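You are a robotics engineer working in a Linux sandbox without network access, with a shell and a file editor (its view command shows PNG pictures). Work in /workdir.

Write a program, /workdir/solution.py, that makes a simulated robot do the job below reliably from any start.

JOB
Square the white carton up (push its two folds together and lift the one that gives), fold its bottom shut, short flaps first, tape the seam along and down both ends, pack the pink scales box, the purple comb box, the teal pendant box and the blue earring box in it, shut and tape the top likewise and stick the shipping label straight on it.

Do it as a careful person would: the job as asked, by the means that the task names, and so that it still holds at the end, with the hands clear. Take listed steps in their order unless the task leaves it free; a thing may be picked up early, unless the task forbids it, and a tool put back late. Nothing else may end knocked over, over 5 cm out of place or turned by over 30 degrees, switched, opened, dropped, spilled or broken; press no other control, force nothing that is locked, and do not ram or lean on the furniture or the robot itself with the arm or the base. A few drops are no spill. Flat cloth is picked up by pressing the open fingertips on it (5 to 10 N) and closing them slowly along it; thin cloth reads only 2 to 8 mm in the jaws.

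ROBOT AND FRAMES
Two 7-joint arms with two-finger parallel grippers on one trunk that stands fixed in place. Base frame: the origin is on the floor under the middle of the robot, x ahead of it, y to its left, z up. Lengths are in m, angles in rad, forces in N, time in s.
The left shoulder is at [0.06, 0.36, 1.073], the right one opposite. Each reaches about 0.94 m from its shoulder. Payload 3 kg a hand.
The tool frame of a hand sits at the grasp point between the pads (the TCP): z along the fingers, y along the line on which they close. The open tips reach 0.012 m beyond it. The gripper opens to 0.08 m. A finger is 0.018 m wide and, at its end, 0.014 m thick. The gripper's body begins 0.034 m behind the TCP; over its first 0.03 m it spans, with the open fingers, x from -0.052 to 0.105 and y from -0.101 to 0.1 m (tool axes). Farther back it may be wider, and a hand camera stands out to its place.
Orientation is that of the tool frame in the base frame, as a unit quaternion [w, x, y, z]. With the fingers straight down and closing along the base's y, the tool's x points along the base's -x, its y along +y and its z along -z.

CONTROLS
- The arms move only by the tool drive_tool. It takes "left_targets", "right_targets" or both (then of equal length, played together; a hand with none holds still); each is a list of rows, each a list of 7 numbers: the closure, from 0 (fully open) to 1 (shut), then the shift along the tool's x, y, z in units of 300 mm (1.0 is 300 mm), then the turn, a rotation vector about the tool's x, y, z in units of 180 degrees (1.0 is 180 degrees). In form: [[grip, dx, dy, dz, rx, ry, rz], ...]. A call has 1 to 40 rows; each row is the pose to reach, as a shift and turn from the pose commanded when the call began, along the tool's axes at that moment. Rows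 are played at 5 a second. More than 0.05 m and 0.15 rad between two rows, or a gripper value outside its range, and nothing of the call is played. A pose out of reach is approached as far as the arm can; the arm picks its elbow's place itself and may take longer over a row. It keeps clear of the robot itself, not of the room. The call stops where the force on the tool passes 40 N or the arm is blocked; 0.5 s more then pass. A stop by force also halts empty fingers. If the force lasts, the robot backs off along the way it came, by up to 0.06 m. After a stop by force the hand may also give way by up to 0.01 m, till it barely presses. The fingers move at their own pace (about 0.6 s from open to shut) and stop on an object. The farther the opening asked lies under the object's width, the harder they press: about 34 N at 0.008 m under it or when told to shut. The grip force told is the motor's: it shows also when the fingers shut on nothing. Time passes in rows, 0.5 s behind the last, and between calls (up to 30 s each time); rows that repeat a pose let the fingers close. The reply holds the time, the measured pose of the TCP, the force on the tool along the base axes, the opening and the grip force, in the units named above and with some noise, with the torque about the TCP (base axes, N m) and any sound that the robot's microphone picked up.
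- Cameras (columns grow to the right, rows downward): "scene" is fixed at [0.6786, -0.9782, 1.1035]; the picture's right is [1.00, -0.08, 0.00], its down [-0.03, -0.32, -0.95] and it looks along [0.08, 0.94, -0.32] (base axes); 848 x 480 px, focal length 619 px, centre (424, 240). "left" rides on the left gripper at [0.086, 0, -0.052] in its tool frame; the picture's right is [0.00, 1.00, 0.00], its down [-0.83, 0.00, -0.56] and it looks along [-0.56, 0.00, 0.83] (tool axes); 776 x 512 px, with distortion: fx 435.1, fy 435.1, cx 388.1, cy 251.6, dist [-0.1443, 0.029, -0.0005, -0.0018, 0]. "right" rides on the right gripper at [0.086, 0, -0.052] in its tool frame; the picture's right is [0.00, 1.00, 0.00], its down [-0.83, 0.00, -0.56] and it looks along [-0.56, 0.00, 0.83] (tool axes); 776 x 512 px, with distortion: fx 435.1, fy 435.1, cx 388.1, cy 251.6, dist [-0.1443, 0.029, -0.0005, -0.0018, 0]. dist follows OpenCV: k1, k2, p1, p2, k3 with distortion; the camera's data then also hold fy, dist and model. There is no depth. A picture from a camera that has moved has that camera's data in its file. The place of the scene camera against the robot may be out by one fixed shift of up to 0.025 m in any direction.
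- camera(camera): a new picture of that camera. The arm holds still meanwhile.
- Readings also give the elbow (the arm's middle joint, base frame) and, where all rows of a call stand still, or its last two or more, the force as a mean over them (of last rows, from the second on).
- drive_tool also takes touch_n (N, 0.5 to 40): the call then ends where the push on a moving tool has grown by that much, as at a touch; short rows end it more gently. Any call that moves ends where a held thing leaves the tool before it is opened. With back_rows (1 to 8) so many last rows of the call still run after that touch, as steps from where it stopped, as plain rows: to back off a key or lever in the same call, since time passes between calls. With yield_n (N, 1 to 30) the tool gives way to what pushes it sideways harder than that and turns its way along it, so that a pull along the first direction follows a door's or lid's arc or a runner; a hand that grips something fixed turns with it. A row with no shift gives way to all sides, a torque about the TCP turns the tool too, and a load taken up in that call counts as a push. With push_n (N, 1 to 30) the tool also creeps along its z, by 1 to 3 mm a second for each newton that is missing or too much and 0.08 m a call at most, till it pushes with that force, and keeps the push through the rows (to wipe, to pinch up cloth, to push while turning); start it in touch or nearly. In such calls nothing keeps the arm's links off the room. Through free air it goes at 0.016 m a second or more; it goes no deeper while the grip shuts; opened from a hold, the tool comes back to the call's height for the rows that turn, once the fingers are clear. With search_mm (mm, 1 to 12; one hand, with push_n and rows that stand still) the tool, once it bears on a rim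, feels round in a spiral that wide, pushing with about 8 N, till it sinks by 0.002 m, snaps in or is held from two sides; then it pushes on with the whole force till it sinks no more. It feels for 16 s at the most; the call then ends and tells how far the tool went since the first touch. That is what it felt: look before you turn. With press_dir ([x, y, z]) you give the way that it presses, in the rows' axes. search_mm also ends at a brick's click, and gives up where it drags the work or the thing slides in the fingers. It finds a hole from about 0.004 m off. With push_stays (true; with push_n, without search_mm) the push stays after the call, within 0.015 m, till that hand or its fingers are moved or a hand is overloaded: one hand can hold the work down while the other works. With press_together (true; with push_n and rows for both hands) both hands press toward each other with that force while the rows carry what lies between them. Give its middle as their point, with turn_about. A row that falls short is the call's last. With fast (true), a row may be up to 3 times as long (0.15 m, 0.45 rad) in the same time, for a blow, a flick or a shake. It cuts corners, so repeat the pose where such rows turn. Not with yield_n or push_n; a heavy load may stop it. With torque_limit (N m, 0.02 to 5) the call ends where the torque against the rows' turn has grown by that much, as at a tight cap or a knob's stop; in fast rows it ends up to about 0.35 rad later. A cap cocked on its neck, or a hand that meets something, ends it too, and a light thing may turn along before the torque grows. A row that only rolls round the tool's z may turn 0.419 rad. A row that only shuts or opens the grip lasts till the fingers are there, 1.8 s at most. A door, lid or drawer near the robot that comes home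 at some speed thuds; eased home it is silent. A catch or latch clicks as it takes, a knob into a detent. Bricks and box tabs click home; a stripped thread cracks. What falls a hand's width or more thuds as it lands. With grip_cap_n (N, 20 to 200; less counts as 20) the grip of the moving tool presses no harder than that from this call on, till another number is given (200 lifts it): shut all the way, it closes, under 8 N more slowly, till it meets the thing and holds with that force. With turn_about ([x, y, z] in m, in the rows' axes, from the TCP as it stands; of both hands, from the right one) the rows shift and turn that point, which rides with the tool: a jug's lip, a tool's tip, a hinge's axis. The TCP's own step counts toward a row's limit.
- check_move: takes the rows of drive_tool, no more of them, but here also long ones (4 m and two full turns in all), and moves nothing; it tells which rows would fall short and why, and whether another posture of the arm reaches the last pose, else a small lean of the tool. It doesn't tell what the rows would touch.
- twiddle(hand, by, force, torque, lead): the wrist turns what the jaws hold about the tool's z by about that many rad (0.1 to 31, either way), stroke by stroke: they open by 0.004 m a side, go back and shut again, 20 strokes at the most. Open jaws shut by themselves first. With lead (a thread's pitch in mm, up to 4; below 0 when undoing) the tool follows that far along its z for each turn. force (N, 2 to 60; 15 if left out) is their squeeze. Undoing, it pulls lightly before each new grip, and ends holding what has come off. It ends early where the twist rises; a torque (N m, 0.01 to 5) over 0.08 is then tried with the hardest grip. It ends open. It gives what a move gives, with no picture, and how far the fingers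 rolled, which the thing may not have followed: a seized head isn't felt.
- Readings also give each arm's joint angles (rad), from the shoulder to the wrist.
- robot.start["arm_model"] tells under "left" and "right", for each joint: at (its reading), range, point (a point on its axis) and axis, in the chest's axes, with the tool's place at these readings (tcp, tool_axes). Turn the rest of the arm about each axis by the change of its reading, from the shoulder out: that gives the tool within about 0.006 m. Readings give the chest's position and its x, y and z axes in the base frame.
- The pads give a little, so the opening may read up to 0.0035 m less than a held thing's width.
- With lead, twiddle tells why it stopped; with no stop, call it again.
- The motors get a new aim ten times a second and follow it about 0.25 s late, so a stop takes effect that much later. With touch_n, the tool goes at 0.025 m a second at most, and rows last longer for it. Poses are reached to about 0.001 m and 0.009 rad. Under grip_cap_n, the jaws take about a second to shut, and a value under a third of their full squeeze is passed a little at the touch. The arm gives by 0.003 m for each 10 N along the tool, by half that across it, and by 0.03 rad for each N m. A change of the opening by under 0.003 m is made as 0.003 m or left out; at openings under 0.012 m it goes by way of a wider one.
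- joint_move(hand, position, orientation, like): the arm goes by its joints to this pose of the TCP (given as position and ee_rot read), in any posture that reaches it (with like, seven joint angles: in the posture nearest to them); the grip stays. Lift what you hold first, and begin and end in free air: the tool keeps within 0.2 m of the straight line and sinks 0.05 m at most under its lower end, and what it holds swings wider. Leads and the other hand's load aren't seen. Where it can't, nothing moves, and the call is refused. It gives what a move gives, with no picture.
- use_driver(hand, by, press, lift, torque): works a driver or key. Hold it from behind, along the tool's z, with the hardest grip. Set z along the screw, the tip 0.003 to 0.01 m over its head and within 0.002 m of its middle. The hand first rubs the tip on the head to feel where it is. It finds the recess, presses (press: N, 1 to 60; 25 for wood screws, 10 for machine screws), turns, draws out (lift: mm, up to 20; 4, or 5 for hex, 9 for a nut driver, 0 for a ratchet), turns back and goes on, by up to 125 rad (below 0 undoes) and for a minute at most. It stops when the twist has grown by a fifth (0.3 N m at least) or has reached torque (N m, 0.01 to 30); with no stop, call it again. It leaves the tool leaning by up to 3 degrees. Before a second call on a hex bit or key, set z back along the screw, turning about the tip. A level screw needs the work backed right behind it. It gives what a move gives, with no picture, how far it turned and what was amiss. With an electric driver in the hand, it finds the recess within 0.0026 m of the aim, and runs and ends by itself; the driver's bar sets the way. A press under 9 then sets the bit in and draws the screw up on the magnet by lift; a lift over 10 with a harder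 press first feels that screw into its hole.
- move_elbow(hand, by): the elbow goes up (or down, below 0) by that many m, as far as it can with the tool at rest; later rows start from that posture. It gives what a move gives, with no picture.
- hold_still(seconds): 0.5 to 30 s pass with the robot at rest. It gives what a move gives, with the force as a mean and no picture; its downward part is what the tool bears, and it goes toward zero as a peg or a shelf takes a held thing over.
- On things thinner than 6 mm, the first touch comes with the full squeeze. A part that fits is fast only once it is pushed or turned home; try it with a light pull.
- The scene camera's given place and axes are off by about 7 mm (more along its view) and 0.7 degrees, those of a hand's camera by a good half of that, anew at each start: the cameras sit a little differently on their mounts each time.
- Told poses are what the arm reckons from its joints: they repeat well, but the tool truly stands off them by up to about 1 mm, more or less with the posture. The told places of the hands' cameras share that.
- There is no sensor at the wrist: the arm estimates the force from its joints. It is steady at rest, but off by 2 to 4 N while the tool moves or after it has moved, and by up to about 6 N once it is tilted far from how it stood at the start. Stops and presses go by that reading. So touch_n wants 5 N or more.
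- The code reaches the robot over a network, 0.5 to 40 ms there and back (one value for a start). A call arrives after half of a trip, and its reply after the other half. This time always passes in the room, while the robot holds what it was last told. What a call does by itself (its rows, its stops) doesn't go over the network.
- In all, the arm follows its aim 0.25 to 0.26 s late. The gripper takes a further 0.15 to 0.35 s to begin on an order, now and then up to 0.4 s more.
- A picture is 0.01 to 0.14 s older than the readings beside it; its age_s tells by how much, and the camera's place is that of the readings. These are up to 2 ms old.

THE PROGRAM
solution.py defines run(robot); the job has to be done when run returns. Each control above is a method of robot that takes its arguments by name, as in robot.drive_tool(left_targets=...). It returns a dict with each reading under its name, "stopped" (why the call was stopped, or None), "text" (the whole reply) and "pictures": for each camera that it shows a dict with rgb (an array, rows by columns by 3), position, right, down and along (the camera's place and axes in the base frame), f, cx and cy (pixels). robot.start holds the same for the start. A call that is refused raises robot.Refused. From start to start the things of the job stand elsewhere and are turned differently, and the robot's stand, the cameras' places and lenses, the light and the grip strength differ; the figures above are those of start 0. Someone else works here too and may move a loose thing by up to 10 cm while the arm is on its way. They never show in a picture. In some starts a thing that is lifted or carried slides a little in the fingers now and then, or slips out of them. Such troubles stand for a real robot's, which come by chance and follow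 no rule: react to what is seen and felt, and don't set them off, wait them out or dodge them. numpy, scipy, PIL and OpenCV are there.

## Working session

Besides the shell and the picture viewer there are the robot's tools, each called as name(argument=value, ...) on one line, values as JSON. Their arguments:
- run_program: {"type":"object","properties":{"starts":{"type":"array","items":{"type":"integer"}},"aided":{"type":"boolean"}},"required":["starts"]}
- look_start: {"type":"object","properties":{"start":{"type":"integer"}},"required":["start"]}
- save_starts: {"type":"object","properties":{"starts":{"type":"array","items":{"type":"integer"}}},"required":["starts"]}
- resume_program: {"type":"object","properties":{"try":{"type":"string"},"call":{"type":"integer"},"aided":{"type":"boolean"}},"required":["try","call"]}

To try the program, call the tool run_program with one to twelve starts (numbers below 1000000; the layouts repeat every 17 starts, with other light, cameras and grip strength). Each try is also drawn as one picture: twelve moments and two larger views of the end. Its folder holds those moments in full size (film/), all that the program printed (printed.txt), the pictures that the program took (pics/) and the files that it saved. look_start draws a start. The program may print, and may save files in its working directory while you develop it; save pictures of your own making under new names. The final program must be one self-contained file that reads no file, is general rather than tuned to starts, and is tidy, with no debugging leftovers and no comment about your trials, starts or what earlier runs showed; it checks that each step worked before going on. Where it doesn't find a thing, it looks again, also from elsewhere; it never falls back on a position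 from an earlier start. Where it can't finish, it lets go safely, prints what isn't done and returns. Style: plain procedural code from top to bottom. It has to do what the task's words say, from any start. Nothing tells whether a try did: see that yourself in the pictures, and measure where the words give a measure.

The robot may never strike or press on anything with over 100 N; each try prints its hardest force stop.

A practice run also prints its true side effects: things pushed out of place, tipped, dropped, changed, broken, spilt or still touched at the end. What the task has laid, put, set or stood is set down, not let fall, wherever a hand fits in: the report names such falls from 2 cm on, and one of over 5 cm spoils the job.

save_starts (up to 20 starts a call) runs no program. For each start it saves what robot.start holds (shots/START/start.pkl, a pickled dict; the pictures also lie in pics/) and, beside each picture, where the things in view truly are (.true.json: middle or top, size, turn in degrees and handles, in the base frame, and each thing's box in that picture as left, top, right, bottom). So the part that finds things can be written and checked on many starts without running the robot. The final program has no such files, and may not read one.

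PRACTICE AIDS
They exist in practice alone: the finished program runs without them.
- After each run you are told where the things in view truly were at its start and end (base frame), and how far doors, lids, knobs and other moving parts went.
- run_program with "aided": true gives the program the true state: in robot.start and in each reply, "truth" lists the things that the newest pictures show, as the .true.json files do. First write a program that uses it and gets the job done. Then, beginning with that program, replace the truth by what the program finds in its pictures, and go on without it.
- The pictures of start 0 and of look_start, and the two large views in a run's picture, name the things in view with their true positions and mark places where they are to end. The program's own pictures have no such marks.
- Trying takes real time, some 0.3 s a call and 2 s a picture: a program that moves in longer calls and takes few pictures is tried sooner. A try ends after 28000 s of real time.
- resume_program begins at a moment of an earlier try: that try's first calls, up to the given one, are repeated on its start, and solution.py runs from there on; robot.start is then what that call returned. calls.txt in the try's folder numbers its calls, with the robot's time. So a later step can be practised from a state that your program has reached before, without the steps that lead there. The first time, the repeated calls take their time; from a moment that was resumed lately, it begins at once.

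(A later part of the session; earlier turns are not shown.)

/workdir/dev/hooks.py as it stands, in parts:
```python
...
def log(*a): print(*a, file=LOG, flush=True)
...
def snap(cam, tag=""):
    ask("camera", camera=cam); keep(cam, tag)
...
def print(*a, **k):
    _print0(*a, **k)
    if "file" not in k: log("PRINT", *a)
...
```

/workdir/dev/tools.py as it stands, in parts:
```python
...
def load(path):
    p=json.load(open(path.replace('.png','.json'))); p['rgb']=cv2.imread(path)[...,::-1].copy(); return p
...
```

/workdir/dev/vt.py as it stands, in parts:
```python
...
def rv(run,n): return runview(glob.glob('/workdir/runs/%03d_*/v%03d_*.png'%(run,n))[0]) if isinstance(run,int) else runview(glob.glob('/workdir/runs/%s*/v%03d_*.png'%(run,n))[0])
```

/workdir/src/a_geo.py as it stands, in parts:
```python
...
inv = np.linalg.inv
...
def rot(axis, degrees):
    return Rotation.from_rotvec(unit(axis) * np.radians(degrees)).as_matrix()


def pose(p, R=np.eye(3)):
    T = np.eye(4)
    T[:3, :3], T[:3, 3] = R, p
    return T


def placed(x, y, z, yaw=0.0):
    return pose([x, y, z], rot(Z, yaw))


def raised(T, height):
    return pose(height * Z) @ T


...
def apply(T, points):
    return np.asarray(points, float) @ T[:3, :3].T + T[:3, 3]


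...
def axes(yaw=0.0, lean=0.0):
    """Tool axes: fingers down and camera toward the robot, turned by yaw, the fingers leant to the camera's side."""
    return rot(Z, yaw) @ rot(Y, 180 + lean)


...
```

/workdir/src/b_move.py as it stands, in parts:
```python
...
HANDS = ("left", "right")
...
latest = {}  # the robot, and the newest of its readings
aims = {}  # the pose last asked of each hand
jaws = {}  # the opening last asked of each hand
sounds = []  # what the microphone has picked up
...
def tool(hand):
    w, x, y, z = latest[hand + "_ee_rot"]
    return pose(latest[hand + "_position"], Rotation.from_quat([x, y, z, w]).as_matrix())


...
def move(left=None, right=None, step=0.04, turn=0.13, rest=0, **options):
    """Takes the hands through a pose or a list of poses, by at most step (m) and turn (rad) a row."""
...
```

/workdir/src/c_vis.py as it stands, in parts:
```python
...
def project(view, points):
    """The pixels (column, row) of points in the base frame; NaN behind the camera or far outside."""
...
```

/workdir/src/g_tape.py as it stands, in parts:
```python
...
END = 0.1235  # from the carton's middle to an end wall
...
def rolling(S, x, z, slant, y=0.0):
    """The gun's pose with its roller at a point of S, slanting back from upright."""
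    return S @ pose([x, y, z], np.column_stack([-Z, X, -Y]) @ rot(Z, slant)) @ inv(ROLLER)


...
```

```bash
cd /workdir; cat > dev/tp.sh <<'EOF'
#!/bin/bash
# tp.sh DIR [from] [to]: compact taping log
grep -E "roll|PRINT|handle|STEP|TROUBLE|heard|lay_tape" /workdir/runs/$1/log.txt | grep -v "pic v" | sed -E 's/ t[0-9]+ / /; s/\/roll:[0-9]+//; s/ e-?[0-9]+,[0-9]+//; s/roll_on_end/end/; s/press_top/top/; s/tape_seam\///; s/heard: //; s/, /,/g' | cut -c1-110 | awk -v a=${2:-0} -v b=${3:-9999} '{if ($1+0>0) n=$1+0} n>=a && n<=b'
EOF
chmod +x dev/tp.sh; echo == 8; dev/tp.sh 075_start8 0 200 | paste -sd'|' | fold -w 4000; echo == 16; dev/tp.sh 075_start16 | paste -sd'|'
```

```text
== 8
#### STEP 0 find the things at call 0 real 0|#### STEP 1 square the carton up at call 6 real 37|#### STEP 2 fold the bottom shut at call 59 real 157|#### STEP 3 tape the bottom at call 77 real 197|   handle [-1.  0. -9.] 0.118 plate 13 [-47.  17.   6.]|   handle [-1.  0. -3.] 0.255 plate 24 [-51.  18.  18.]|103 lay_tape r[812,-148,1070] F[0,1,-4] T0.23 w22.1|104 end r[806,-149,1070] F[0,0,-4] T0.29 w22.1|105 end r[803,-149,1070] F[1,0,-4] T0.25 w22.1|106 end r[802,-148,1070] F[3,0,-4] T-0.04 w22.1|107 end r[800,-148,1070] F[4,0,-4] T-0.39 w22.1|108 end r[800,-148,1070] F[4,1,-4] T-0.41 w22.1|109 end r[800,-149,1071] F[5,0,-4] T-0.47 w22.4|110 end r[800,-149,1071] F[5,1,-4] T-0.45 w22.8|111 end r[800,-148,1071] F[4,1,-4] T-0.56 w23.4|112 end r[800,-148,1071] F[4,2,-4] T-0.56 w23.8|113 end r[800,-148,1070] F[5,1,-3] T-0.57 w24.4|114 end r[801,-148,1070] F[4,2,-3] T-0.47 w25.1|115 end r[801,-148,1070] F[5,1,-3] T-0.54 w25.4|116 end r[801,-149,1071] F[5,2,-4] T-0.59 w26.1|117 end r[801,-149,1071] F[5,2,-4] T-0.60 w26.7|118 end r[801,-149,1071] F[5,2,-4] T-0.71 w27.1|119 end r[801,-149,1071] F[5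,3,-4] T-0.58 w28.1|120 end r[801,-149,1071] F[6,3,-4] T-0.68 w28.4|121 end r[800,-148,1071] F[6,3,-4] T-0.80 w29.0|122 end r[801,-149,1071] F[6,2,-4] T-0.74 w30.0|123 end r[801,-149,1071] F[6,3,-5] T-0.86 w30.4|124 end r[801,-149,1084] F[6,2,-5] T-0.88 w31.0|125 end r[801,-149,1096] F[6,2,-5] T-0.92 w31.0|126 end r[802,-149,1107] F[6,2,-4] T-0.92 w31.4|127 end r[801,-150,1121] F[6,2,-5] T-1.04 w31.7|PRINT Taping once more,because the tape does not take on the carton's end.|PRINT The tape gun is not back yet,because a held thing slipped out of the fingers.|   handle [-1.  0. -9.] 0.114 plate 12 [-47.  17.   6.]|   handle [-1.  0. -2.] 0.234 plate 21 [-50.  17.  17.]|196 lay_tape r[817,-146,1069] F[1,2,-5] T0.34 w22.1|197 end r[812,-146,1069] F[1,2,-5] T0.29 w22.1|198 end r[810,-146,1070] F[1,2,-4] T0.35 w22.1|199 end r[808,-146,1069] F[2,2,-4] T0.06 w22.1|200 end r[806,-146,1069] F[4,2,-4] T-0.11 w22.1
== 16
#### STEP 0 find the things at call 0 real 0|#### STEP 1 square the carton up at call 6 real 36|#### STEP 2 fold the bottom shut at call 56 real 147|#### STEP 3 tape the bottom at call 74 real 185|   handle [ -1.   0. -11.] 0.129 plate 15 [-45.  17.   6.]|   handle [ 2.  0. 13.] 0.127 plate 26 [-52.  17.  30.]|   handle [ -2.   0. -12.] 0.126 plate 14 [-45.  17.   5.]|   handle [ -2.   0. -11.] 0.139 plate 16 [-47.  17.   5.]|149 lay_tape r[816,-139,1070] F[-1,-6,-6] T0.42 w22.1|150 lay_tape/settle:177 r[817,-140,1070] F[-1,-6,-6] T0.51 w22.1|151 end r[811,-139,1070] F[0,-5,-6] T0.56 w22.1|152 end r[810,-139,1070] F[0,-5,-5] T0.49 w22.1|153 end r[807,-140,1070] F[0,-5,-5] T0.29 w22.1|154 end r[805,-140,1070] F[1,-5,-5] T0.19 w22.1|155 end r[806,-140,1070] F[2,-5,-5] T-0.08 w22.1|156 end r[806,-140,1071] F[5,-5,-5] T-0.53 w22.1 rip|157 end r[806,-140,1083] F[6,-5,-7]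 T-0.54 w22.1 rip|158 end r[807,-140,1095] F[5,-5,-6] T-0.49 w22.1|159 end r[806,-140,1108] F[5,-6,-7] T-0.63 w22.4 rip|160 end r[806,-140,1122] F[4,-6,-4] T-0.34 w22.4 rip|161 lay_tape r[746,-140,1148] F[0,-6,-5] T0.57 w22.1|162 top r[746,-139,1146] F[0,-6,-5] T0.51 w22.1|163 top r[746,-139,1144] F[0,-6,-5] T0.53 w22.1|164 top r[746,-139,1142] F[0,-6,-5] T0.57 w22.1|165 top r[746,-139,1139] F[-1,-5,-6] T0.59 w22.1|166 top r[746,-139,1138] F[-1,-6,-6] T0.58 w22.1|167 top r[746,-139,1136] F[0,-6,-4] T0.48 w22.1|168 top r[746,-139,1134] F[0,-6,-1] T0.39 w22.1|169 top r[746,-139,1133] F[0,-6,1] T0.44 w22.1|170 lay_tape r[700,-139,1133] F[0,-6,-2] T0.44 w22.1 rip|171 lay_tape:1063 l[578,21,995] F[0,-1,0] T0.02 w63.9|172 lay_tape/grip:169 l[578,21,995] F[0,-1,0] T-0.01 w79.9|173 lay_tape:1065 l[646,-77,955] F[3,1,0] T0.05 w79.9|174 lay_tape:1066 l[645,-78,945] F[1,-1,13] T0.34 w79.9|175 top r[564,-140,1116] F[0,-6,-3] T0.46 w21.8 rip,rip,rip|176 top r[564,-139,1115] F[0,-6,1] T0.25 w21.8|177 top r[483,-140,1104] F[0,-6,-1] T0.15 w21.8 rip,rip,rip|178 top r[483,-140,1103] F[-1,-6,2] T-0.02 w21.8|179 lay_tape r[406,-140,1090] F[0,-6,0] T-0.03 w21.8 rip,rip,rip|180 lay_tape r[364,-139,1060] F[0,-5,-5] T0.67 w22.1|181 end r[368,-140,1059] F[0,-6,-5] T0.65 w22.1|182 end r[370,-140,1060] F[0,-5,-5] T0.69 w22.1|183 end r[372,-140,1060] F[-3,-6,-5] T0.89 w22.1 rip|184 end r[372,-140,1059] F[-4,-6,-4] T0.97 w22.1|185 end r[371,-139,1060] F[-6,-6,-4] T0.98 w22.1|186 end r[371,-140,1060] F[-5,-6,-2] T0.74 w22.1 rip|187 end r[371,-140,1059] F[-6,-6,-5] T1.27 w22.1|188 end r[370,-140,1050] F[-13,-7,9] T0.17 w22.1|189 end r[369,-140,1049] F[-13,-7,6] T0.69 w22.1|190 end r[368,-140,1048] F[-13,-6,3] T1.17 w22.1|191 end r[370,-140,1046] F[-9,-6,-2] T1.29 w22.1|192 end r[368,-140,1036] F[-15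,-8,7] T0.28 w22.1|PRINT Taping once more,because the gun catches on the carton.|194 return_gun/withdraw_gun:1010 r[723,-435,964] F[0,-5,-6] T0.50 w22.1 snap|   handle [ -2.   0. -12.] 0.13 plate 14 [-44.  17.   6.]|   handle [ -2.   0. -11.] 0.141 plate 16 [-46.  18.   5.]|242 lay_tape r[815,-140,1071] F[0,-6,-6] T0.55 w22.1|243 lay_tape/settle:177 r[817,-141,1070] F[-1,-6,-6] T0.52 w22.1|244 end r[812,-141,1070] F[-1,-6,-6] T0.54 w22.1|245 end r[810,-140,1070] F[0,-7,-6] T0.48 w22.1|246 end r[808,-141,1070] F[-1,-6,-6] T0.45 w22.1|247 end r[806,-141,1070] F[0,-6,-6] T0.30 w22.1|248 end r[804,-141,1070] F[2,-6,-6] T0.02 w22.1|249 end r[804,-141,1071] F[2,-5,-6] T-0.16 w22.1|250 end r[805,-141,1071] F[4,-5,-6] T-0.53 w22.1 rip|251 end r[805,-141,1082] F[3,-6,-7] T-0.24 w22.1 rip|252 end r[805,-141,1083] F[5,-5,-6] T-0.52 w22.4 rip|253 end r[805,-141,1095] F[4,-5,-6] T-0.32 w22.4 rip|254 end r[804,-141,1108] F[5,-6,-6] T-0.41 w22.4 rip|255 end r[804,-141,1120] F[5,-5,-6] T-0.42 w22.4|256 lay_tape r[746,-141,1148] F[0,-5,-5] T0.58 w22.1|257 top r[746,-141,1146] F[0,-5,-6] T0.62 w22.1|258 top r[746,-141,1144] F[0,-5,-5] T0.55 w22.1|259 top r[746,-141,1142] F[0,-5,-6] T0.54 w22.1|260 top r[746,-140,1139] F[0,-5,-5] T0.56 w22.1|261 top r[746,-140,1137] F[0,-5,-5] T0.64 w22.1|262 top r[746,-140,1136] F[0,-5,-4] T0.45 w22.1|263 top r[746,-140,1134] F[1,-5,-4] T0.34 w22.1|264 top r[746,-140,1132] F[2,-5,-4] T0.15 w22.1|265 top r[747,-140,1131] F[2,-6,-2] T0.06 w22.1 rip|266 top r[747,-140,1129] F[2,-5,-1] T0.00 w22.1|267 top r[747,-140,1127] F[2,-6,-1] T-0.09 w22.1|268 top r[747,-140,1125] F[2,-6,-2] T-0.04 w22.1|269 top r[747,-140,1124] F[2,-6,0] T-0.19 w22.1|270 lay_tape r[704,-140,1124] F[7,-5,-3] T-0.72 w23.8|271 lay_tape:1063 l[578,22,994] F[0,1,1] T-0.01 w63.9 snap,thud,thud|272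 lay_tape/grip:169 l[579,22,994] F[1,1,0] T0.06 w79.9|273 lay_tape:1065 l[646,-77,955] F[2,0,1] T0.12 w79.9|274 lay_tape:1066 l[646,-77,937] F[2,0,2] T0.05 w79.9|275 top r[571,-139,1107] F[-1,-6,-6] T0.64 w22.1|276 top r[571,-139,1105] F[0,-6,-6] T0.69 w22.1|277 top r[571,-139,1103] F[-1,-6,-6] T0.63 w22.1|278 top r[571,-139,1101] F[-1,-6,-6] T0.60 w22.1|279 top r[570,-140,1099] F[0,-6,-6] T0.69 w22.1|280 top r[570,-140,1097] F[-1,-6,-6] T0.67 w22.1|PRINT Taping once more,because the gun's roller does not meet the flaps.|TROUBLE the carton does not have the shape it should [('<lambda>',1206),('tape_seam',1128),('true_up',855),('l|PRINT TROUBLE tape the bottom the carton does not have the shape it should
```

```bash
cd /workdir; grep -A2 -E "^(107|111|123|125) " runs/075_start8/log.txt | cut -c1-200; ls runs/075_start8 | grep -E "hover|handle" | head; cat dev/vt.py | head -40; python3 - <<'EOF'
import json
j=json.load(open('/workdir/runs/075_start8/'+sorted(f for f in __import__('os').listdir('/workdir/runs/075_start8') if 'see_handle' in f and f.endswith('json'))[1]))
print([t for t in j['truth'] if 'gun' in t['name']])
EOF
```

```text
107 t230 roll_on_end/roll:1022 r[800, -148, 1070] F[4, 0, -4] T-0.39 w22.1 e-36,125
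     = gun[.821 -.145 1.018] y-19.0 t89
108 t232 roll_on_end/roll:1022 r[800, -148, 1070] F[4, 1, -4] T-0.41 w22.1 e-36,125
--
111 t235 roll_on_end/roll:1022 r[800, -148, 1071] F[4, 1, -4] T-0.56 w23.4 e-36,124
     = gun[.82 -.145 1.017] y-21.0 t89
112 t236 roll_on_end/roll:1022 r[800, -148, 1071] F[4, 2, -4] T-0.56 w23.8 e-36,124
--
123 t248 roll_on_end/roll:1022 r[801, -149, 1071] F[6, 3, -5] T-0.86 w30.4 e-36,122
     = gun[.821 -.146 1.014] y-40.0 t88
124 t250 roll_on_end/roll:1022 r[801, -149, 1084] F[6, 2, -5] T-0.88 w31.0 e-36,123
--
125 t252 roll_on_end/roll:1022 r[801, -149, 1096] F[6, 2, -5] T-0.92 w31.0 e-36,123
     = gun[.821 -.146 1.038] y-44.0 t87
126 t253 roll_on_end/roll:1022 r[802, -149, 1107] F[6, 2, -4] T-0.92 w31.4 e-36,123
v015_right_hover.json
v015_right_hover.png
v016_right_hover.json
v016_right_hover.png
v017_right_see_handle.json
v017_right_see_handle.png
v018_right_see_handle.json
v018_right_see_handle.png
v021_right_hover.json
v021_right_hover.png
import sys,pickle,json,glob,time; sys.path.insert(0,'/workdir/dev')
for f in ('a_geo','b_move','c_vis','d_things','e_boxes','f_carton','g_tape'): exec(open('/workdir/src/%s.py'%f).read())
import os; os.chdir('/workdir')
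from col import truthof
np.set_printoptions(suppress=True,precision=4,linewidth=200)
def tool_of(r,h):
    w,x,y,z=r[h+'_ee_rot']; return pose(r[h+'_position'],Rotation.from_quat([x,y,z,w]).as_matrix())
def shot(s,h,cam=None):
    r=pickle.load(open('/workdir/shots/%d/start.pkl'%s,'rb')); p=r['pictures'][h]
    v=make_view(p,r[h+'_grip_width'],cam or calib(s,h)); v['rgb']=p['rgb']; return v
def draw(v,items,scale=1):
    im=cv2.resize(v['rgb'][...,::-1],None,fx=scale,fy=scale,interpolation=cv2.INTER_CUBIC)
    for model,T in items:
        eye=apply(inv(T),v['eye'][:3,3])
        for c,P,a,b in model:
            rim=(((eye-P)*a).sum(1)>0)!=(((eye-P)*b).sum(1)>0)
            for u,w in zip(*project(v,apply(T,P[rim]))):
                if np.isfinite(u): cv2.circle(im,(int((u+.5)*scale),int((w+.5)*scale)),1,(0,0,255),-1)
    return im
def mont(ims,cols,path='/workdir/dev/m.jpg'):
    ims=list(ims)+[ims[0]*0]*(-len(ims)%cols); cv2.imwrite(path,np.vstack([np.hstack(ims[i:i+cols]) for i in range(0,len(ims),cols)]))
def runview(f,cam=None,w=0.08):
    j=json.load(open(f.replace('.png','.json'))); j['rgb']=cv2.imread(f.replace('.json','.png'))[...,::-1].copy()
    w=j.get('opening',w)
    if j.get('camera') and cam is None: cam={k:np.array(x) for k,x in j['camera'].items()}
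    v=make_view(j,w,cam or calib(int(f.split('start')[1].split('/')[0]),'left' if '_left_' in f else 'right')); v['rgb']=j['rgb']; v['things']={k:np.array(x) for k,x in j.get('things',{}).items()}; v['hands']={k:np.array(x) for k,x in j.get('hands',{}).items()}; v['truth']={t['name']:t for t in j.get('truth') or []}; return v

CAL=pickle.load(open('dev/cal.pkl','rb')) if os.path.exists('dev/cal.pkl') else {}
def calib(s,h):
    if (s,h) not in CAL:
        r=pickle.load(open('/workdir/shots/%d/start.pkl'%s,'rb')); CAL[s,h]=calibrate([r['pictures'][h]],r[h+'_grip_width']); pickle.dump(CAL,open('dev/cal.pkl','wb'))
    return CAL[s,h]

def layer(v,k): return cv2.cvtColor(np.uint8(np.nan_to_num(v[k],nan=.5).clip(0,1)*255),cv2.COLOR_GRAY2BGR)
def rv(run,n): return runview(glob.glob('/workdir/runs/%03d_*/v%03d_*.png'%(run,n))[0]) if isinstance(run,int) else runview(glob.glob('/workdir/runs/%s*/v%03d_*.png'%(run,n))[0])
[{'name': 'teal tape gun', 'centre': [0.828, -0.131, 0.93], 'size': [0.307, 0.125, 0.058], 'yaw': 60.0, 'tilt': 97, 'foot_top_z': [0.771, 1.09], 'handles': [[0.804, -0.142, 1.022]]}]
```

```bash
cd /workdir; python3 - <<'EOF'
import sys; sys.path.insert(0,'dev')
from vt import *
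ims=[]
for n,z in ((15,-0.026),(15,0.025)):
    v=rv('075_start8',n); G=v['things']['gun']
    xs=np.arange(-0.05,0.17,0.00035); ys=np.arange(0.075,-0.085,-0.00035)
    P=np.stack([*np.meshgrid(xs,ys),np.full((len(ys),len(xs)),z)],-1)
    u,w=project(v,apply(G,P)); im=cv2.remap(np.ascontiguousarray(v['rgb'][...,::-1]),np.float32(np.nan_to_num(u)),np.float32(np.nan_to_num(w)),cv2.INTER_CUBIC)
    for x in np.arange(-0.04,0.17,0.02): c=int((x+0.05)/0.00035); im[::6,c]=(255,0,0); cv2.putText(im,'%d'%round(x*1000),(c,12),0,.4,(255,0,0))
    for y in np.arange(-0.08,0.07,0.02): r=int((0.075-y)/0.00035); im[min(r,len(ys)-1),::6]=(255,0,0); cv2.putText(im,'%d'%round(y*1000),(0,r),0,.4,(255,0,0))
    ims.append(im)
a=np.hstack(ims); b=np.hstack([cv2.imread('runs/075_start8/v018_right_see_handle.png'),cv2.imread('runs/075_start8/v016_right_hover.png')]); b=cv2.resize(b,(a.shape[1],int(b.shape[0]*a.shape[1]/b.shape[1])))
cv2.imwrite('dev/m.jpg',np.vstack([a,b]))
EOF
```

```text
(no output)
```

View /workdir/dev/m.jpg

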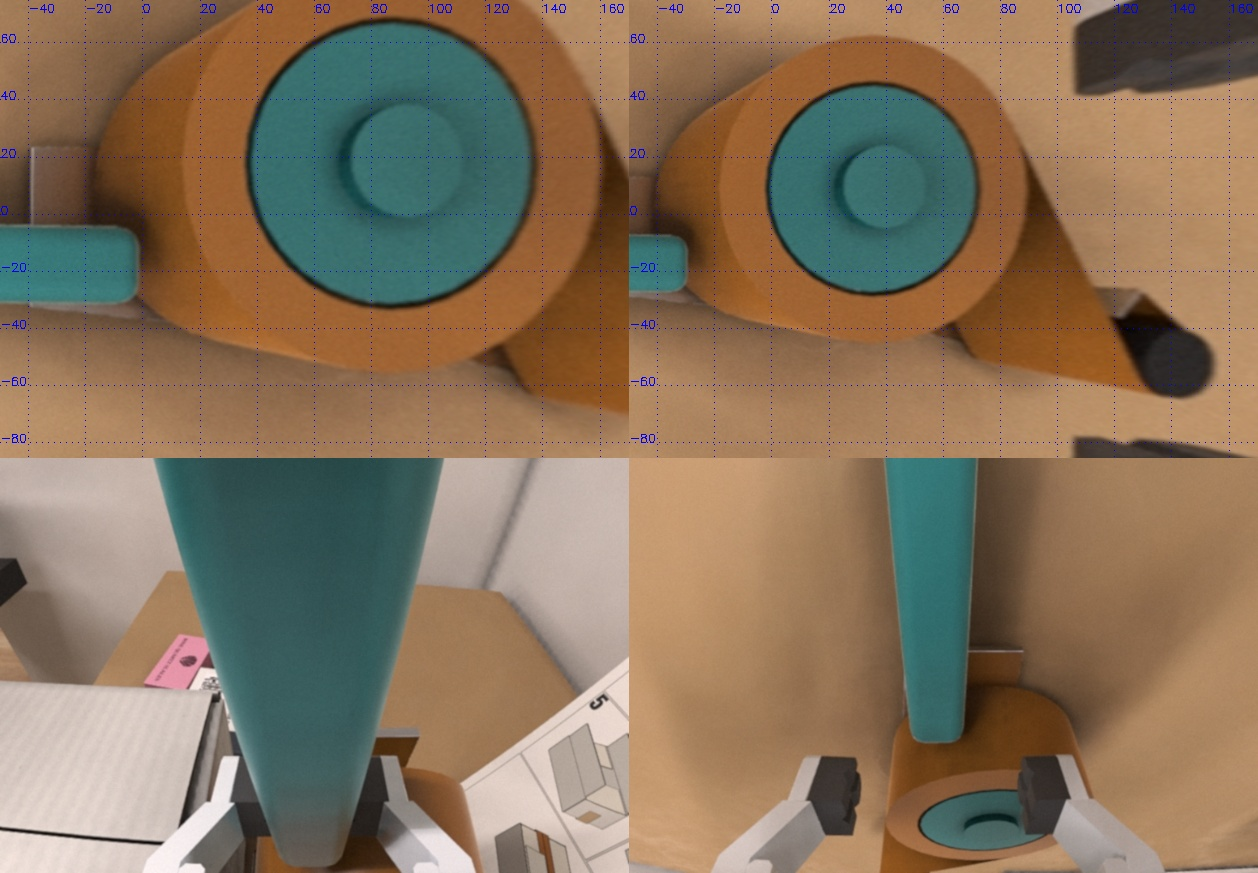

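```bash
cd /workdir; grep -E "carton seen" runs/075_start8/log.txt | head -4; grep -E "^(8[0-9]|103) " runs/075_start8/log.txt | grep -E "hold_flaps|lay_tape" | cut -c1-120; cat > dev/x.py <<'EOF'
def run(robot):
    latest.update(robot.start, robot=robot)
    for hand in HANDS: aims[hand] = tool(hand)
    jaws.update(left=0.064, right=0); aims["left"][2,3] -= 0.003
    S = placed(SX, SY, 0.9295, SYAW)
    hold = inv(rolling(S, END + 0.02, -0.05, 2)) @ tool("right")
    log("      S hold", np.round(hold, 3).tolist())
    def roll(x, z, slant, twist=0, yaw=0, step=0.004):
        sounds.clear()
        move(right=rolling(S @ pose([x, 0, 0], rot(Z, yaw)), 0, z, slant) @ pose(hold[:3, 3], rot(Z, twist) @ hold[:3, :3]), step=step, turn=0.05, rest=2)
        g = D["T"].get("teal tape gun"); a = None
        if g: d = np.subtract(g["handles"][0], g["centre"]); a = round(np.degrees(np.arctan2(-d[0], d[2])) - 10.5, 1), g["yaw"], g["tilt"]
        log("      S", np.round([x, z, slant, twist, yaw], 3).tolist(), a, latest["right_contact_force"][::2], latest["right_wrist_torque"], latest["right_grip_width"], sounds)
        return set(sounds)
    for slant, yaw, most in ((-10, 0, 0), (2, 3, 0), (2, -3, 0), (-10, 0, 9), (2, 3, 9), (2, -3, 9)):
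        roll(END + 0.025, -0.05, slant, 0, yaw, 0.02)
        free = latest["right_wrist_torque"][1]
        for x in END + np.arange(0.014, -0.002, -0.002):
            roll(x, -0.05, slant, 0, yaw)
            if free - latest["right_wrist_torque"][1] > 0.3: break
        x -= 0.002
        heard = roll(x, -0.05, slant, -1 - most * 0.8, yaw) | roll(x, -0.035, slant, -2 - most, yaw)
        roll(END + 0.025, -0.035, slant, 0, yaw)
        if "rip" in heard: roll(END + 0.03, 0.04, 15, 0, yaw, 0.02)
    roll(END + 0.025, -0.05, 2, step=0.02)
    move(left=raised(aims["left"], 0.12)); move(left=pose([0.72, 0.02, 1.0], axes(75, 65))); snap("left", "a")
EOF
```

```text
   carton seen [ 0.6547 -0.2628] -5.1
   carton seen [ 0.6411 -0.1403] -0.8
   carton seen [ 0.6398 -0.1416] 0.0
   carton seen [ 0.6291 -0.1253] 4.5
82 t178 hold_flaps/grip:169 l[641, 140, 930] F[-1, -2, -2] T0.00 w64.0 e25,127
83 t185 hold_flaps/travel:192 l[572, -141, 1034] F[0, 0, 1] T0.00 w64.0 e12,129
85 t189 tape_seam/hold_flaps:993 l[573, -142, 952] F[-3, 1, 10] T0.12 w63.4 e10,126
86 t191 tape_seam/hold_flaps:994 l[573, -142, 946] F[-2, 0, 11] T0.08 w62.7 e10,126
103 t226 lay_tape/roll:1022 r[812, -148, 1070] F[0, 1, -4] T0.23 w22.1 e-36,123
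```

```bash
cd /workdir && wc -l src/*.py && cat src/a_geo.py src/b_move.py
```

```text
   89 src/a_geo.py
  117 src/b_move.py
  158 src/c_vis.py
  150 src/d_things.py
  180 src/e_boxes.py
  229 src/f_carton.py
  275 src/g_tape.py
   40 src/h_run.py
 1238 total
"""Squares a flat carton up, shuts and tapes its bottom, packs four boxes, shuts and tapes its top and labels it.

Lengths are in m and forces in N; angles are in degrees unless said otherwise. Poses are 4 x 4 matrices.
"""
import cv2
import numpy as np
from scipy.ndimage import map_coordinates
from scipy.optimize import minimize
from scipy.spatial.transform import Rotation

X, Y, Z = np.eye(3)
inv = np.linalg.inv
norm = np.linalg.norm


class Trouble(Exception):
    """A step did not go as it should."""


class Slipped(Trouble):
    """What a hand held has left its fingers."""


# ---------------------------------------------------------------- geometry

def unit(v):
    return np.asarray(v, float) / norm(v)


def rot(axis, degrees):
    return Rotation.from_rotvec(unit(axis) * np.radians(degrees)).as_matrix()


def pose(p, R=np.eye(3)):
    T = np.eye(4)
    T[:3, :3], T[:3, 3] = R, p
    return T


def placed(x, y, z, yaw=0.0):
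    return pose([x, y, z], rot(Z, yaw))


def raised(T, height):
    return pose(height * Z) @ T


def at_height(T, height):
    return raised(T, height - T[2, 3])


def yaw_of(T):
    return np.degrees(np.arctan2(T[1, 0], T[0, 0]))


def apply(T, points):
    return np.asarray(points, float) @ T[:3, :3].T + T[:3, 3]


def between(A, B, share):
    turn = Rotation.from_matrix(A[:3, :3].T @ B[:3, :3]).as_rotvec()
    return pose(A[:3, 3] + share * (B[:3, 3] - A[:3, 3]), A[:3, :3] @ Rotation.from_rotvec(share * turn).as_matrix())


def close(A, B, distance, angle):
    turn = Rotation.from_matrix(A[:3, :3].T @ B[:3, :3]).magnitude()
    return norm(A[:3, 3] - B[:3, 3]) < distance and np.degrees(turn) < angle


def axes(yaw=0.0, lean=0.0):
    """Tool axes: fingers down and camera toward the robot, turned by yaw, the fingers leant to the camera's side."""
    return rot(Z, yaw) @ rot(Y, 180 + lean)


def tips(point, R, spot=(0, 0, 0.012)):
    """The tool pose with axes R that puts a spot of the fingers (in tool axes) on a point."""
    return pose(np.asarray(point) - R @ spot, R)


def to_numbers(T):
    """A tool pose as place, tilt from straight down and yaw (rad). Straight lines in these never wind the wrist up."""
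    tilt = np.cross(-Z, T[:3, 2])
    tilt *= np.arccos(np.clip(-T[2, 2], -1, 1)) / max(norm(tilt), 1e-9)
    yaw = np.radians(yaw_of(Rotation.from_rotvec(-tilt).as_matrix() @ T[:3, :3] @ axes()))
    return np.r_[T[:3, 3], tilt[:2], (yaw + 3.6) % (2 * np.pi) - 3.6]


def to_pose(numbers):
    return pose(numbers[:3], Rotation.from_rotvec([*numbers[3:5], 0]).as_matrix() @ axes(np.degrees(numbers[5])))


# ---------------------------------------------------------------- moving

HANDS = ("left", "right")
SIDE = {"left": 1, "right": -1}
ELBOW_IN = [0.95, 0.75, -1.05, 1.9, 1.4, 1.6, 1.2]  # the left arm's joint angles (rad) with the elbow turned inward
latest = {}  # the robot, and the newest of its readings
aims = {}  # the pose last asked of each hand
jaws = {}  # the opening last asked of each hand
sounds = []  # what the microphone has picked up


def ask(control, **arguments):
    try:
        latest.update(getattr(latest["robot"], control)(**arguments))
    except latest["robot"].Refused as refusal:
        raise Trouble(f"the robot refused a move: {refusal}") from None
    for line in latest["text"].splitlines():
        if line.startswith("heard"):
            sounds.extend(line.replace(",", " ").split()[1:])


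def tool(hand):
    w, x, y, z = latest[hand + "_ee_rot"]
    return pose(latest[hand + "_position"], Rotation.from_quat([x, y, z, w]).as_matrix())


def force(hand):
    return np.array(latest[hand + "_contact_force"])


def width(hand):
    return latest[hand + "_grip_width"]


def row(hand, T):
    change = inv(aims[hand]) @ T
    turn = Rotation.from_matrix(change[:3, :3]).as_rotvec()
    return np.r_[1 - jaws[hand] / 0.08, change[:3, 3] / 0.3, turn / np.pi].tolist()


def drive(paths, **options):
    """Plays one list of poses for each hand. Returns True if it ended at a touch that was asked for."""
    for first in range(0, max(map(len, paths.values())), 40):
        part = {hand: path[first:first + 40] for hand, path in paths.items()}
        ask("drive_tool", **{hand + "_targets": [row(hand, T) for T in path] for hand, path in part.items()}, **options)
        stop, short = latest["stopped"], "out of reach" in latest["text"]
        for hand, path in part.items():
            aims[hand] = tool(hand) if stop or short else path[-1]
        if stop and "as much as was asked" in latest["text"]:
            return True
        if stop and "left the tool" in stop:
            raise Slipped("a held thing slipped out of the fingers")
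        if stop or (short and not all(close(aims[hand], path[-1], 0.015, 4) for hand, path in part.items())):
            raise Trouble(f"the arm stopped: {stop or 'a pose is out of reach'}")
    return False


def move(left=None, right=None, step=0.04, turn=0.13, rest=0, **options):
    """Takes the hands through a pose or a list of poses, by at most step (m) and turn (rad) a row."""
    goals = {hand: [to_numbers(T) for T in [aims[hand], *np.reshape(goal, (-1, 4, 4))]]
             for hand, goal in zip(HANDS, (left, right)) if goal is not None}
    paths = {hand: [] for hand in goals}
    for k in range(1, max(map(len, goals.values()))):
        legs = {hand: (way[min(k, len(way)) - 1], way[min(k, len(way) - 1)]) for hand, way in goals.items()}
        rows = max(max(norm((b - a)[:3]) / step, (norm((b - a)[3:5]) + abs(b - a)[5]) / turn) for a, b in legs.values())
        for hand, (a, b) in legs.items():
            paths[hand] += [to_pose(q) for q in np.linspace(a, b, int(rows + 1.999) + (rows < 0.001))[1:]]
    return drive({hand: path + path[-1:] * rest for hand, path in paths.items()}, **options)


def move_both(pairs, **options):
    return move([pair[0] for pair in pairs], [pair[1] for pair in pairs], **options)


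def grip(left=None, right=None, **options):
    openings = {hand: opening for hand, opening in zip(HANDS, (left, right)) if opening is not None}
    jaws.update(openings)
    drive({hand: [aims[hand]] for hand in openings}, **options)


def settle(hand):
    """In free air, takes out what the arm's aim has drifted by at stops."""
    goal = aims[hand]
    if not close(goal, tool(hand), 0.0012, 0.6):
        aims[hand] = tool(hand)
        move(**{hand: goal}, rest=1)


def tuck_elbow(goal):
    """Takes the left hand high above a goal in a posture that keeps the elbow inward, off the room's wall."""
    if latest["left_elbow"][1] > 0.3 or not close(aims["left"], goal, 0.25, 45):
        move(left=at_height(aims["left"], max(1.08, aims["left"][2, 3])))
        T = at_height(goal, 1.08)
        x, y, z, w = Rotation.from_matrix(T[:3, :3]).as_quat()
        ask("joint_move", hand="left", position=T[:3, 3].tolist(), orientation=[w, x, y, z], like=ELBOW_IN)
        aims["left"] = tool("left")


def travel(height, **goals):
    """Takes hands up to a height, across and down to their goals in free air."""
    move(**{hand: [at_height(T, max(height, T[2, 3])) for T in (aims[hand], goal)] + [goal]
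            for hand, goal in goals.items()}, rest=1)
    for hand in goals:
        settle(hand)


def park(*hands):
    """Lifts hands clear of everything and takes them to their own side."""
    for hand in hands:
        travel(1.08, **{hand: pose([0.58, 0.35 * SIDE[hand] - 0.13, 1.08], axes())})


def reachable(hand, T):
    shoulder = latest["chest position"] + np.array([0.06, 0.36 * SIDE[hand], 0])
    return norm(apply(T, [0, 0, -0.21]) - shoulder) < 0.795
```

```bash
cd /workdir && cat src/g_tape.py src/h_run.py
```

```text
# ---------------------------------------------------------------- taping

GRIP = pose([-0.047, -0.0165, 0], axes(0, -7))  # the right tool in the gun's frame; the camera backs the handle
ROLLER = pose([0.1425, -0.0515, 0])
END = 0.1235  # from the carton's middle to an end wall


def see_handle():
    """The line of the gripped handle as a frame in the tool's, judged by how wide it looks, and where the gun's plate ends."""
    view = look("right")
    patches = cv2.connectedComponents(np.uint8(view["teal"] > 0.5))[1]
    widths = (patches == patches[250, 388]).sum(1)
    plate = (view["yellow"][330:, 430:560] < cameras["right"]["yellow"] - 0.7).sum(1) > 5
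    tail, front, edge = (CAMERA[:3, :3] @ [0, (v - view["cy"]) / view["fy"], 1] for v in (160, 330, 330 + np.argmax([*plate, True])))
    tail, front = tail * view["f"] * 0.02 / np.median(widths[150:170]), front * view["f"] * 0.02 / np.median(widths[320:340])
    along = unit(front - tail)
    up = np.cross(along, Y)
    line = pose(CAMERA[:3, 3] + front - (CAMERA[:3, 3] + front) @ along * along, np.column_stack([along, Y, up]))
    return line, (CAMERA[:3, 3] + edge * (front @ up - 0.04) / (edge @ up)) @ along


def take_gun():
    """Grasps the tape gun by its handle."""
    grip(right=0.05, grip_cap_n=200)
    locate("gun", "right")
    for _ in range(5):
        if hover("gun", "right", raised(things["gun"] @ pose(0.035 * X) @ GRIP, 0.12), 0.9):
            before = things["gun"]
            if not hover("gun", "right", raised(before @ GRIP, 0.055), 0.82):
                continue
            things["gun"] = before
            if not move(right=before @ GRIP, step=0.005, rest=2, touch_n=8):
                grip(right=0)
                if abs(width("right") - 0.022) < 0.004:
                    return
                grip(right=0.05)
            locate("gun", "right")
    raise Trouble("the tape gun could not be grasped")


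def put_gun_back(home):
    G = home @ GRIP
    move(right=[at_height(aims["right"], TABLE + 0.055), raised(G, 0.026)], step=0.02, turn=0.08, rest=2)
    move(right=raised(G, -0.004), step=0.002, touch_n=5)
    grip(right=0.05)
    things["gun"] = home
    move(right=raised(G, 0.2))


def tipped_up(pitch):
    """The right tool's pose beside the carton with the gun nose down, just over the table, where a slip does no harm."""
    G = pose([0.74, -0.48 + pitch / 2000, 0], rot(Z, -80 - pitch / 9) @ rot(Y, pitch))
    return raised(G, TABLE + 0.022 - apply(G, cloud(solids["gun"], 1))[:, 2].min()) @ GRIP


def rolling(S, x, z, slant, y=0.0):
    """The gun's pose with its roller at a point of S, slanting back from upright."""
    return S @ pose([x, y, z], np.column_stack([-Z, X, -Y]) @ rot(Z, slant)) @ inv(ROLLER)


def on_both_flaps(S, z):
    return S @ tips([-0.07, 0, z], axes(0, -25), (0.009, 0, 0.012))


def hold_flaps(S):
    grip(left=0.064)
    travel(S[2, 3] + 0.13, left=on_both_flaps(S, 0.09))
    move(left=on_both_flaps(S, 0.004), step=0.006)
    move(left=on_both_flaps(S, -0.003), step=0.002, rest=2)


def bring_gun(S):
    """Takes the grasped gun behind the carton. Returns the tool's pose in the gun's frame, and whether the gun has slid."""
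    grasped, plate_before = see_handle()
    move(right=raised(aims["right"], 0.025), step=0.01)
    move(right=[tipped_up(pitch) for pitch in range(0, 91, 10)], step=0.02, turn=0.09)
    move(right=[rolling(S, END + 0.022, TABLE + 0.05 - S[2, 3], 4, y) @ GRIP for y in (-0.16, 0)], step=0.03, rest=2)
    line, plate = see_handle()
    return GRIP @ grasped @ inv(line), plate > min(plate_before, 0.018) + 0.011 or norm((line - grasped)[:3, 3]) > 0.014


def withdraw_gun():
    """Takes the gun off the carton, out to its side and down flat."""
    T = aims["right"] @ pose(0.025 * X)
    move(right=[T, pose(-0.145 * Y) @ T, tipped_up(90)], turn=0.11)
    move(right=[tipped_up(pitch) for pitch in range(80, -1, -10)], step=0.02, turn=0.09)


def lay_tape(S, hold):
    """Rolls tape up the far end, along the seam and down the near end, and cuts it. S: the middle of the shut flaps."""
    def on_left_flap(y, z):
        return S @ tips([0, y, z], axes(-90, -35), (0.009, 0, 0.012))

    def roll(*points, twist=0, step=0.004):
        """Takes the roller through points (x, z, slant), with the hand twisted against the handle."""
        twisted = pose(hold[:3, 3], rot(Z, twist) @ hold[:3, :3])
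        move(right=[rolling(S, *point) @ twisted for point in points], step=step, turn=0.06, rest=2)
        if abs(force("right")[0]) > 14:
            raise Trouble("the gun catches on the carton")

    def press_top(x, z, slant, free):
        """Lowers the roller till it presses. free is the upward force in free air. Returns its height then."""
        for z in np.arange(z, -0.004, -0.002):
            roll((x, z, slant))
            if force("right")[2] - free > 4.5:
                return z
        raise Trouble("the gun's roller does not meet the flaps")

    def roll_on_end(end, slant, heights):
        """Rolls along the far (1) or near (-1) end. The handle gives in the jaws, and holds better the more it is twisted."""
        def push():
            return end * (free - latest["right_wrist_torque"][1]) / (heading(slant) @ [0.19, 0.035])

        free, twist = latest["right_wrist_torque"][1], 0
        for x in end * (END + np.arange(0.014, 0, -0.002)):
            roll((x, heights[0], slant))
            if push() > 1.5:
                break
        sounds.clear()
        for z in heights:
            for twist in np.arange(twist + 0.5, 32, 1.5):
                roll((x, z, slant), twist=-end * twist)
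                if twist > 22 or (push() > 4.3 and (end < 0 or "rip" in sounds)):
                    break
        if "rip" not in sounds:
            raise Trouble("the tape does not take on the carton's end")
        return x, -end * twist

    roll((END + 0.02, -0.05, 2), step=0.02)
    settle("right")
    x, _ = roll_on_end(1, 2, np.linspace(-0.05, 0, 5))
    roll((x + 0.003, 0, 2), (x + 0.003, 0.022, 6), (END - 0.008, 0.026, 15))
    free = force("right")[2]
    z = press_top(END - 0.008, 0.024, 15, free)
    hold, z = pose((0.008 - z) * X) @ hold, 0.008  # the height of the touch tells how far the gun has crept in the jaws
    roll((0.07, z, 15))

    move(left=[on_both_flaps(S, 0.02), pose([0, 0.16, 0.03]) @ on_both_flaps(S, 0.02)], step=0.02)
    grip(left=0.08)
    move(left=[on_left_flap(0.12, 0.06), on_left_flap(0.062, 0.01)])
    move(left=on_left_flap(0.062, -0.008), step=0.002, rest=2)
    for x, slant in ((0, 35), (-0.06, 42)):
        z = press_top(x, z, slant, free)
    roll((0.003 - END, z, 48))

    roll(*[(x - END, z, 56) for x, z in ((-0.003, 0.008), (-0.01, 0.006), (-0.016, 0), (-0.018, -0.008))])
    x, twist = roll_on_end(-1, 56, np.linspace(-0.008, -0.06, 5))
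    sounds.clear()
    for slant in (45, 40, 36, 32, 28):
        roll((x, -0.06, slant), twist=twist, step=0.008)
        if "snap" in sounds:
            break


def seam_taped(S):
    """Looks whether tape runs all along the seam and down both ends."""
    seam = [[x, y, 0] for x in np.linspace(-0.1, 0.1, 21) for y in (-0.008, 0.008)]
    for hand, end, yaw in (("left", -1, 0), ("right", 1, 150)):
        travel(S[2, 3] + 0.15, **{hand: S @ pose([0.12 * end, 0, 0.11], axes(yaw))})
        view = look(hand)
        park(hand)
        lap = [[end * END, y, z] for z in np.linspace(-0.04, -0.01, 4) for y in (-0.008, 0.008)]
        if not all(np.nanmean(sample(view, "brown", apply(S, spots))) > 0.8 for spots in (seam, lap)):
            return False
    return True


def return_gun(home):
    """Lays the gun where it belongs. Where it has slipped from the fingers, finds it and takes it up again."""
    for _ in range(6):
        try:
            grip(right=0)
            if width("right") < 0.015:
                things["gun"] = placed(*(aims["right"] @ inv(GRIP))[:2, 3], TABLE + 0.029)
                grip(right=0.05)
                move(right=aims["right"] @ pose(-0.05 * Z))
                park("left", "right")
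                locate("gun", "right", 1.08)
                take_gun()
            if aims["right"][2, 2] > -0.9:
                withdraw_gun()
            return put_gun_back(home)
        except Trouble as trouble:
            print(f"The tape gun is not back yet, because {trouble}.")
    print("Not done: lay the tape gun back.")


def tape_seam(stage):
    shape_carton(stage, things["carton"])
    S, home = raised(true_up(stage), 0.0535), None
    for attempt in range(7):
        hold_flaps(S)
        take_gun()
        home = things["gun"] if home is None else home
        try:
            hold, slid = bring_gun(S)
            if not slid or attempt > 1:
                lay_tape(S, hold)
        except Trouble as trouble:
            print(f"Taping once more, because {trouble}.")
        return_gun(home)
        park("left")
        S = raised(true_up(stage), 0.0535)
        if seam_taped(S):
            return
    raise Trouble("the seam could not be taped")


# ---------------------------------------------------------------- the label

def pinching(L, ahead, z, pitch):
    """The left tool's pose with the jaws one above the other, pointing along L's x and pitch degrees down."""
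    return L @ tips([ahead, 0, z], rot(Y, pitch - 90) @ axes(-90))


def peel_label():
    """Pinches the end of the label that overhangs the feeder and lifts the label off."""
    for _ in range(5):
        grip(left=0.04, grip_cap_n=200)
        locate("label", "left")
        if not hover("label", "left", things["label"] @ pose([-0.05, 0, 0.09], axes(0, -25)), 0.93):
            continue
        E = things["label"] @ pose(-0.057 * X)
        travel(0.93, left=pinching(E, -0.04, 0.12, 45))
        move(left=pinching(E, -0.015, 0.03, 45), rest=1)
        move(left=pinching(E, 0.016, 0, 45), step=0.004, rest=2, touch_n=8)
        grip(left=0.02)
        move(left=pinching(E, 0.021, 0.017, 45), step=0.004, rest=2)
        grip(left=0)
        move(left=[pinching(E, ahead, z, 45) for ahead, z in ((0.025, 0.035), (0.033, 0.06), (0.033, 0.14))], step=0.008, rest=2)
        if np.nanmean(sample(look("left"), "paper", apply(E, cloud([([0.04, -0.03, 0], [0.07, 0.03, 0])])))) < 0.4:
            return
    raise Trouble("the label does not come off the feeder")


def label_stuck(L):
    """Looks from above for the label's print at L."""
    travel(1.0, left=L @ pose([-0.03, 0, 0.12], axes()))
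    light = sample(look("left"), "light", apply(L, cloud([([-0.055, -0.03, 0], [0.055, 0.03, 0])], 0.001)))
    return np.mean(light < np.nanmedian(light) - 0.3) > 0.03


def stick_label():
    shape_carton("shut", things["carton"])
    L = locate_carton() @ pose([0, 0.0445, 0.0535])

    def thumb(x, y, z):
        return L @ tips([x, y, z], axes(-90, 55), (-0.009, 0, 0.012))

    peel_label()
    move(left=pinching(L, 0.012, 0.11, 55), step=0.02, rest=3)
    settle("left")
    move(left=[pinching(L, ahead, z, 55) for ahead, z in ((0.012, 0.087), (0.005, 0.075), (-0.006, 0.06), (-0.018, 0.045),
                                                         (-0.027, 0.03), (-0.031, 0.02))], step=0.005, rest=2)
    grip(right=0.05)
    move(right=thumb(0.07, -0.15, 0.1))
    move(right=thumb(0.07, -0.005, 0.02), step=0.02, rest=2)
    move(right=thumb(0.07, -0.005, -0.005), step=0.003, rest=2)
    grip(left=0.012)
    move(left=[pinching(L, ahead, z, 55) for ahead, z in ((-0.04, 0.018), (-0.06, 0.018), (-0.07, 0.02), (-0.09, 0.06))], step=0.003)
    move(left=pose([0, 0.25, 0.08]) @ aims["left"])
    move(right=thumb(0.07, -0.005, 0.02), step=0.01)
    grip(right=0.024)
    for x in (0.019, -0.019):
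        move(right=thumb(x, -0.005, 0.02), step=0.01)
        move(right=thumb(x, -0.005, -0.005), step=0.003, rest=3)
        move(right=thumb(x, -0.005, 0.02), step=0.01)
    move(right=thumb(0, -0.25, 0.12))
    park("right")
    stuck = label_stuck(L)
    park("left")
    if not stuck:
        raise Trouble("the label is not on the carton")


# ---------------------------------------------------------------- the job

STEPS = [("find the things", survey),
         ("square the carton up", square_up),
         ("fold the bottom shut", lambda: fold_flaps("standing")),
         ("tape the bottom", lambda: tape_seam("bottom up")),
         ("turn the carton over", turn_over),
         ("pack the boxes", pack_boxes),
         ("fold the top shut", lambda: fold_flaps("open")),
         ("tape the top", lambda: tape_seam("shut")),
         ("stick the label on", stick_label)]


def let_go():
    """Sets down what a hand still holds, and lifts both hands clear."""
    for hand in HANDS:
        try:
            if jaws[hand] == 0 and width(hand) > 0.01:
                move(**{hand: at_height(aims[hand], TABLE + 0.02)}, step=0.005, touch_n=6)
                grip(**{hand: width(hand) + 0.015})
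            move(**{hand: aims[hand] @ pose(-0.04 * Z)}, step=0.01)
            park(hand)
        except Trouble as trouble:
            print(f"The {hand} hand is not clear, because {trouble}.")


def run(robot):
    latest.update(robot.start, robot=robot)
    for hand in HANDS:
        aims[hand], jaws[hand] = tool(hand), 0.08
    for number, (_, step) in enumerate(STEPS):
        try:
            step()
        except Trouble as trouble:
            let_go()
            print(f"Stopped because {trouble}. Not done: {', '.join(name for name, _ in STEPS[number:])}.")
            return
    print("The carton is packed, taped and labelled.")
```

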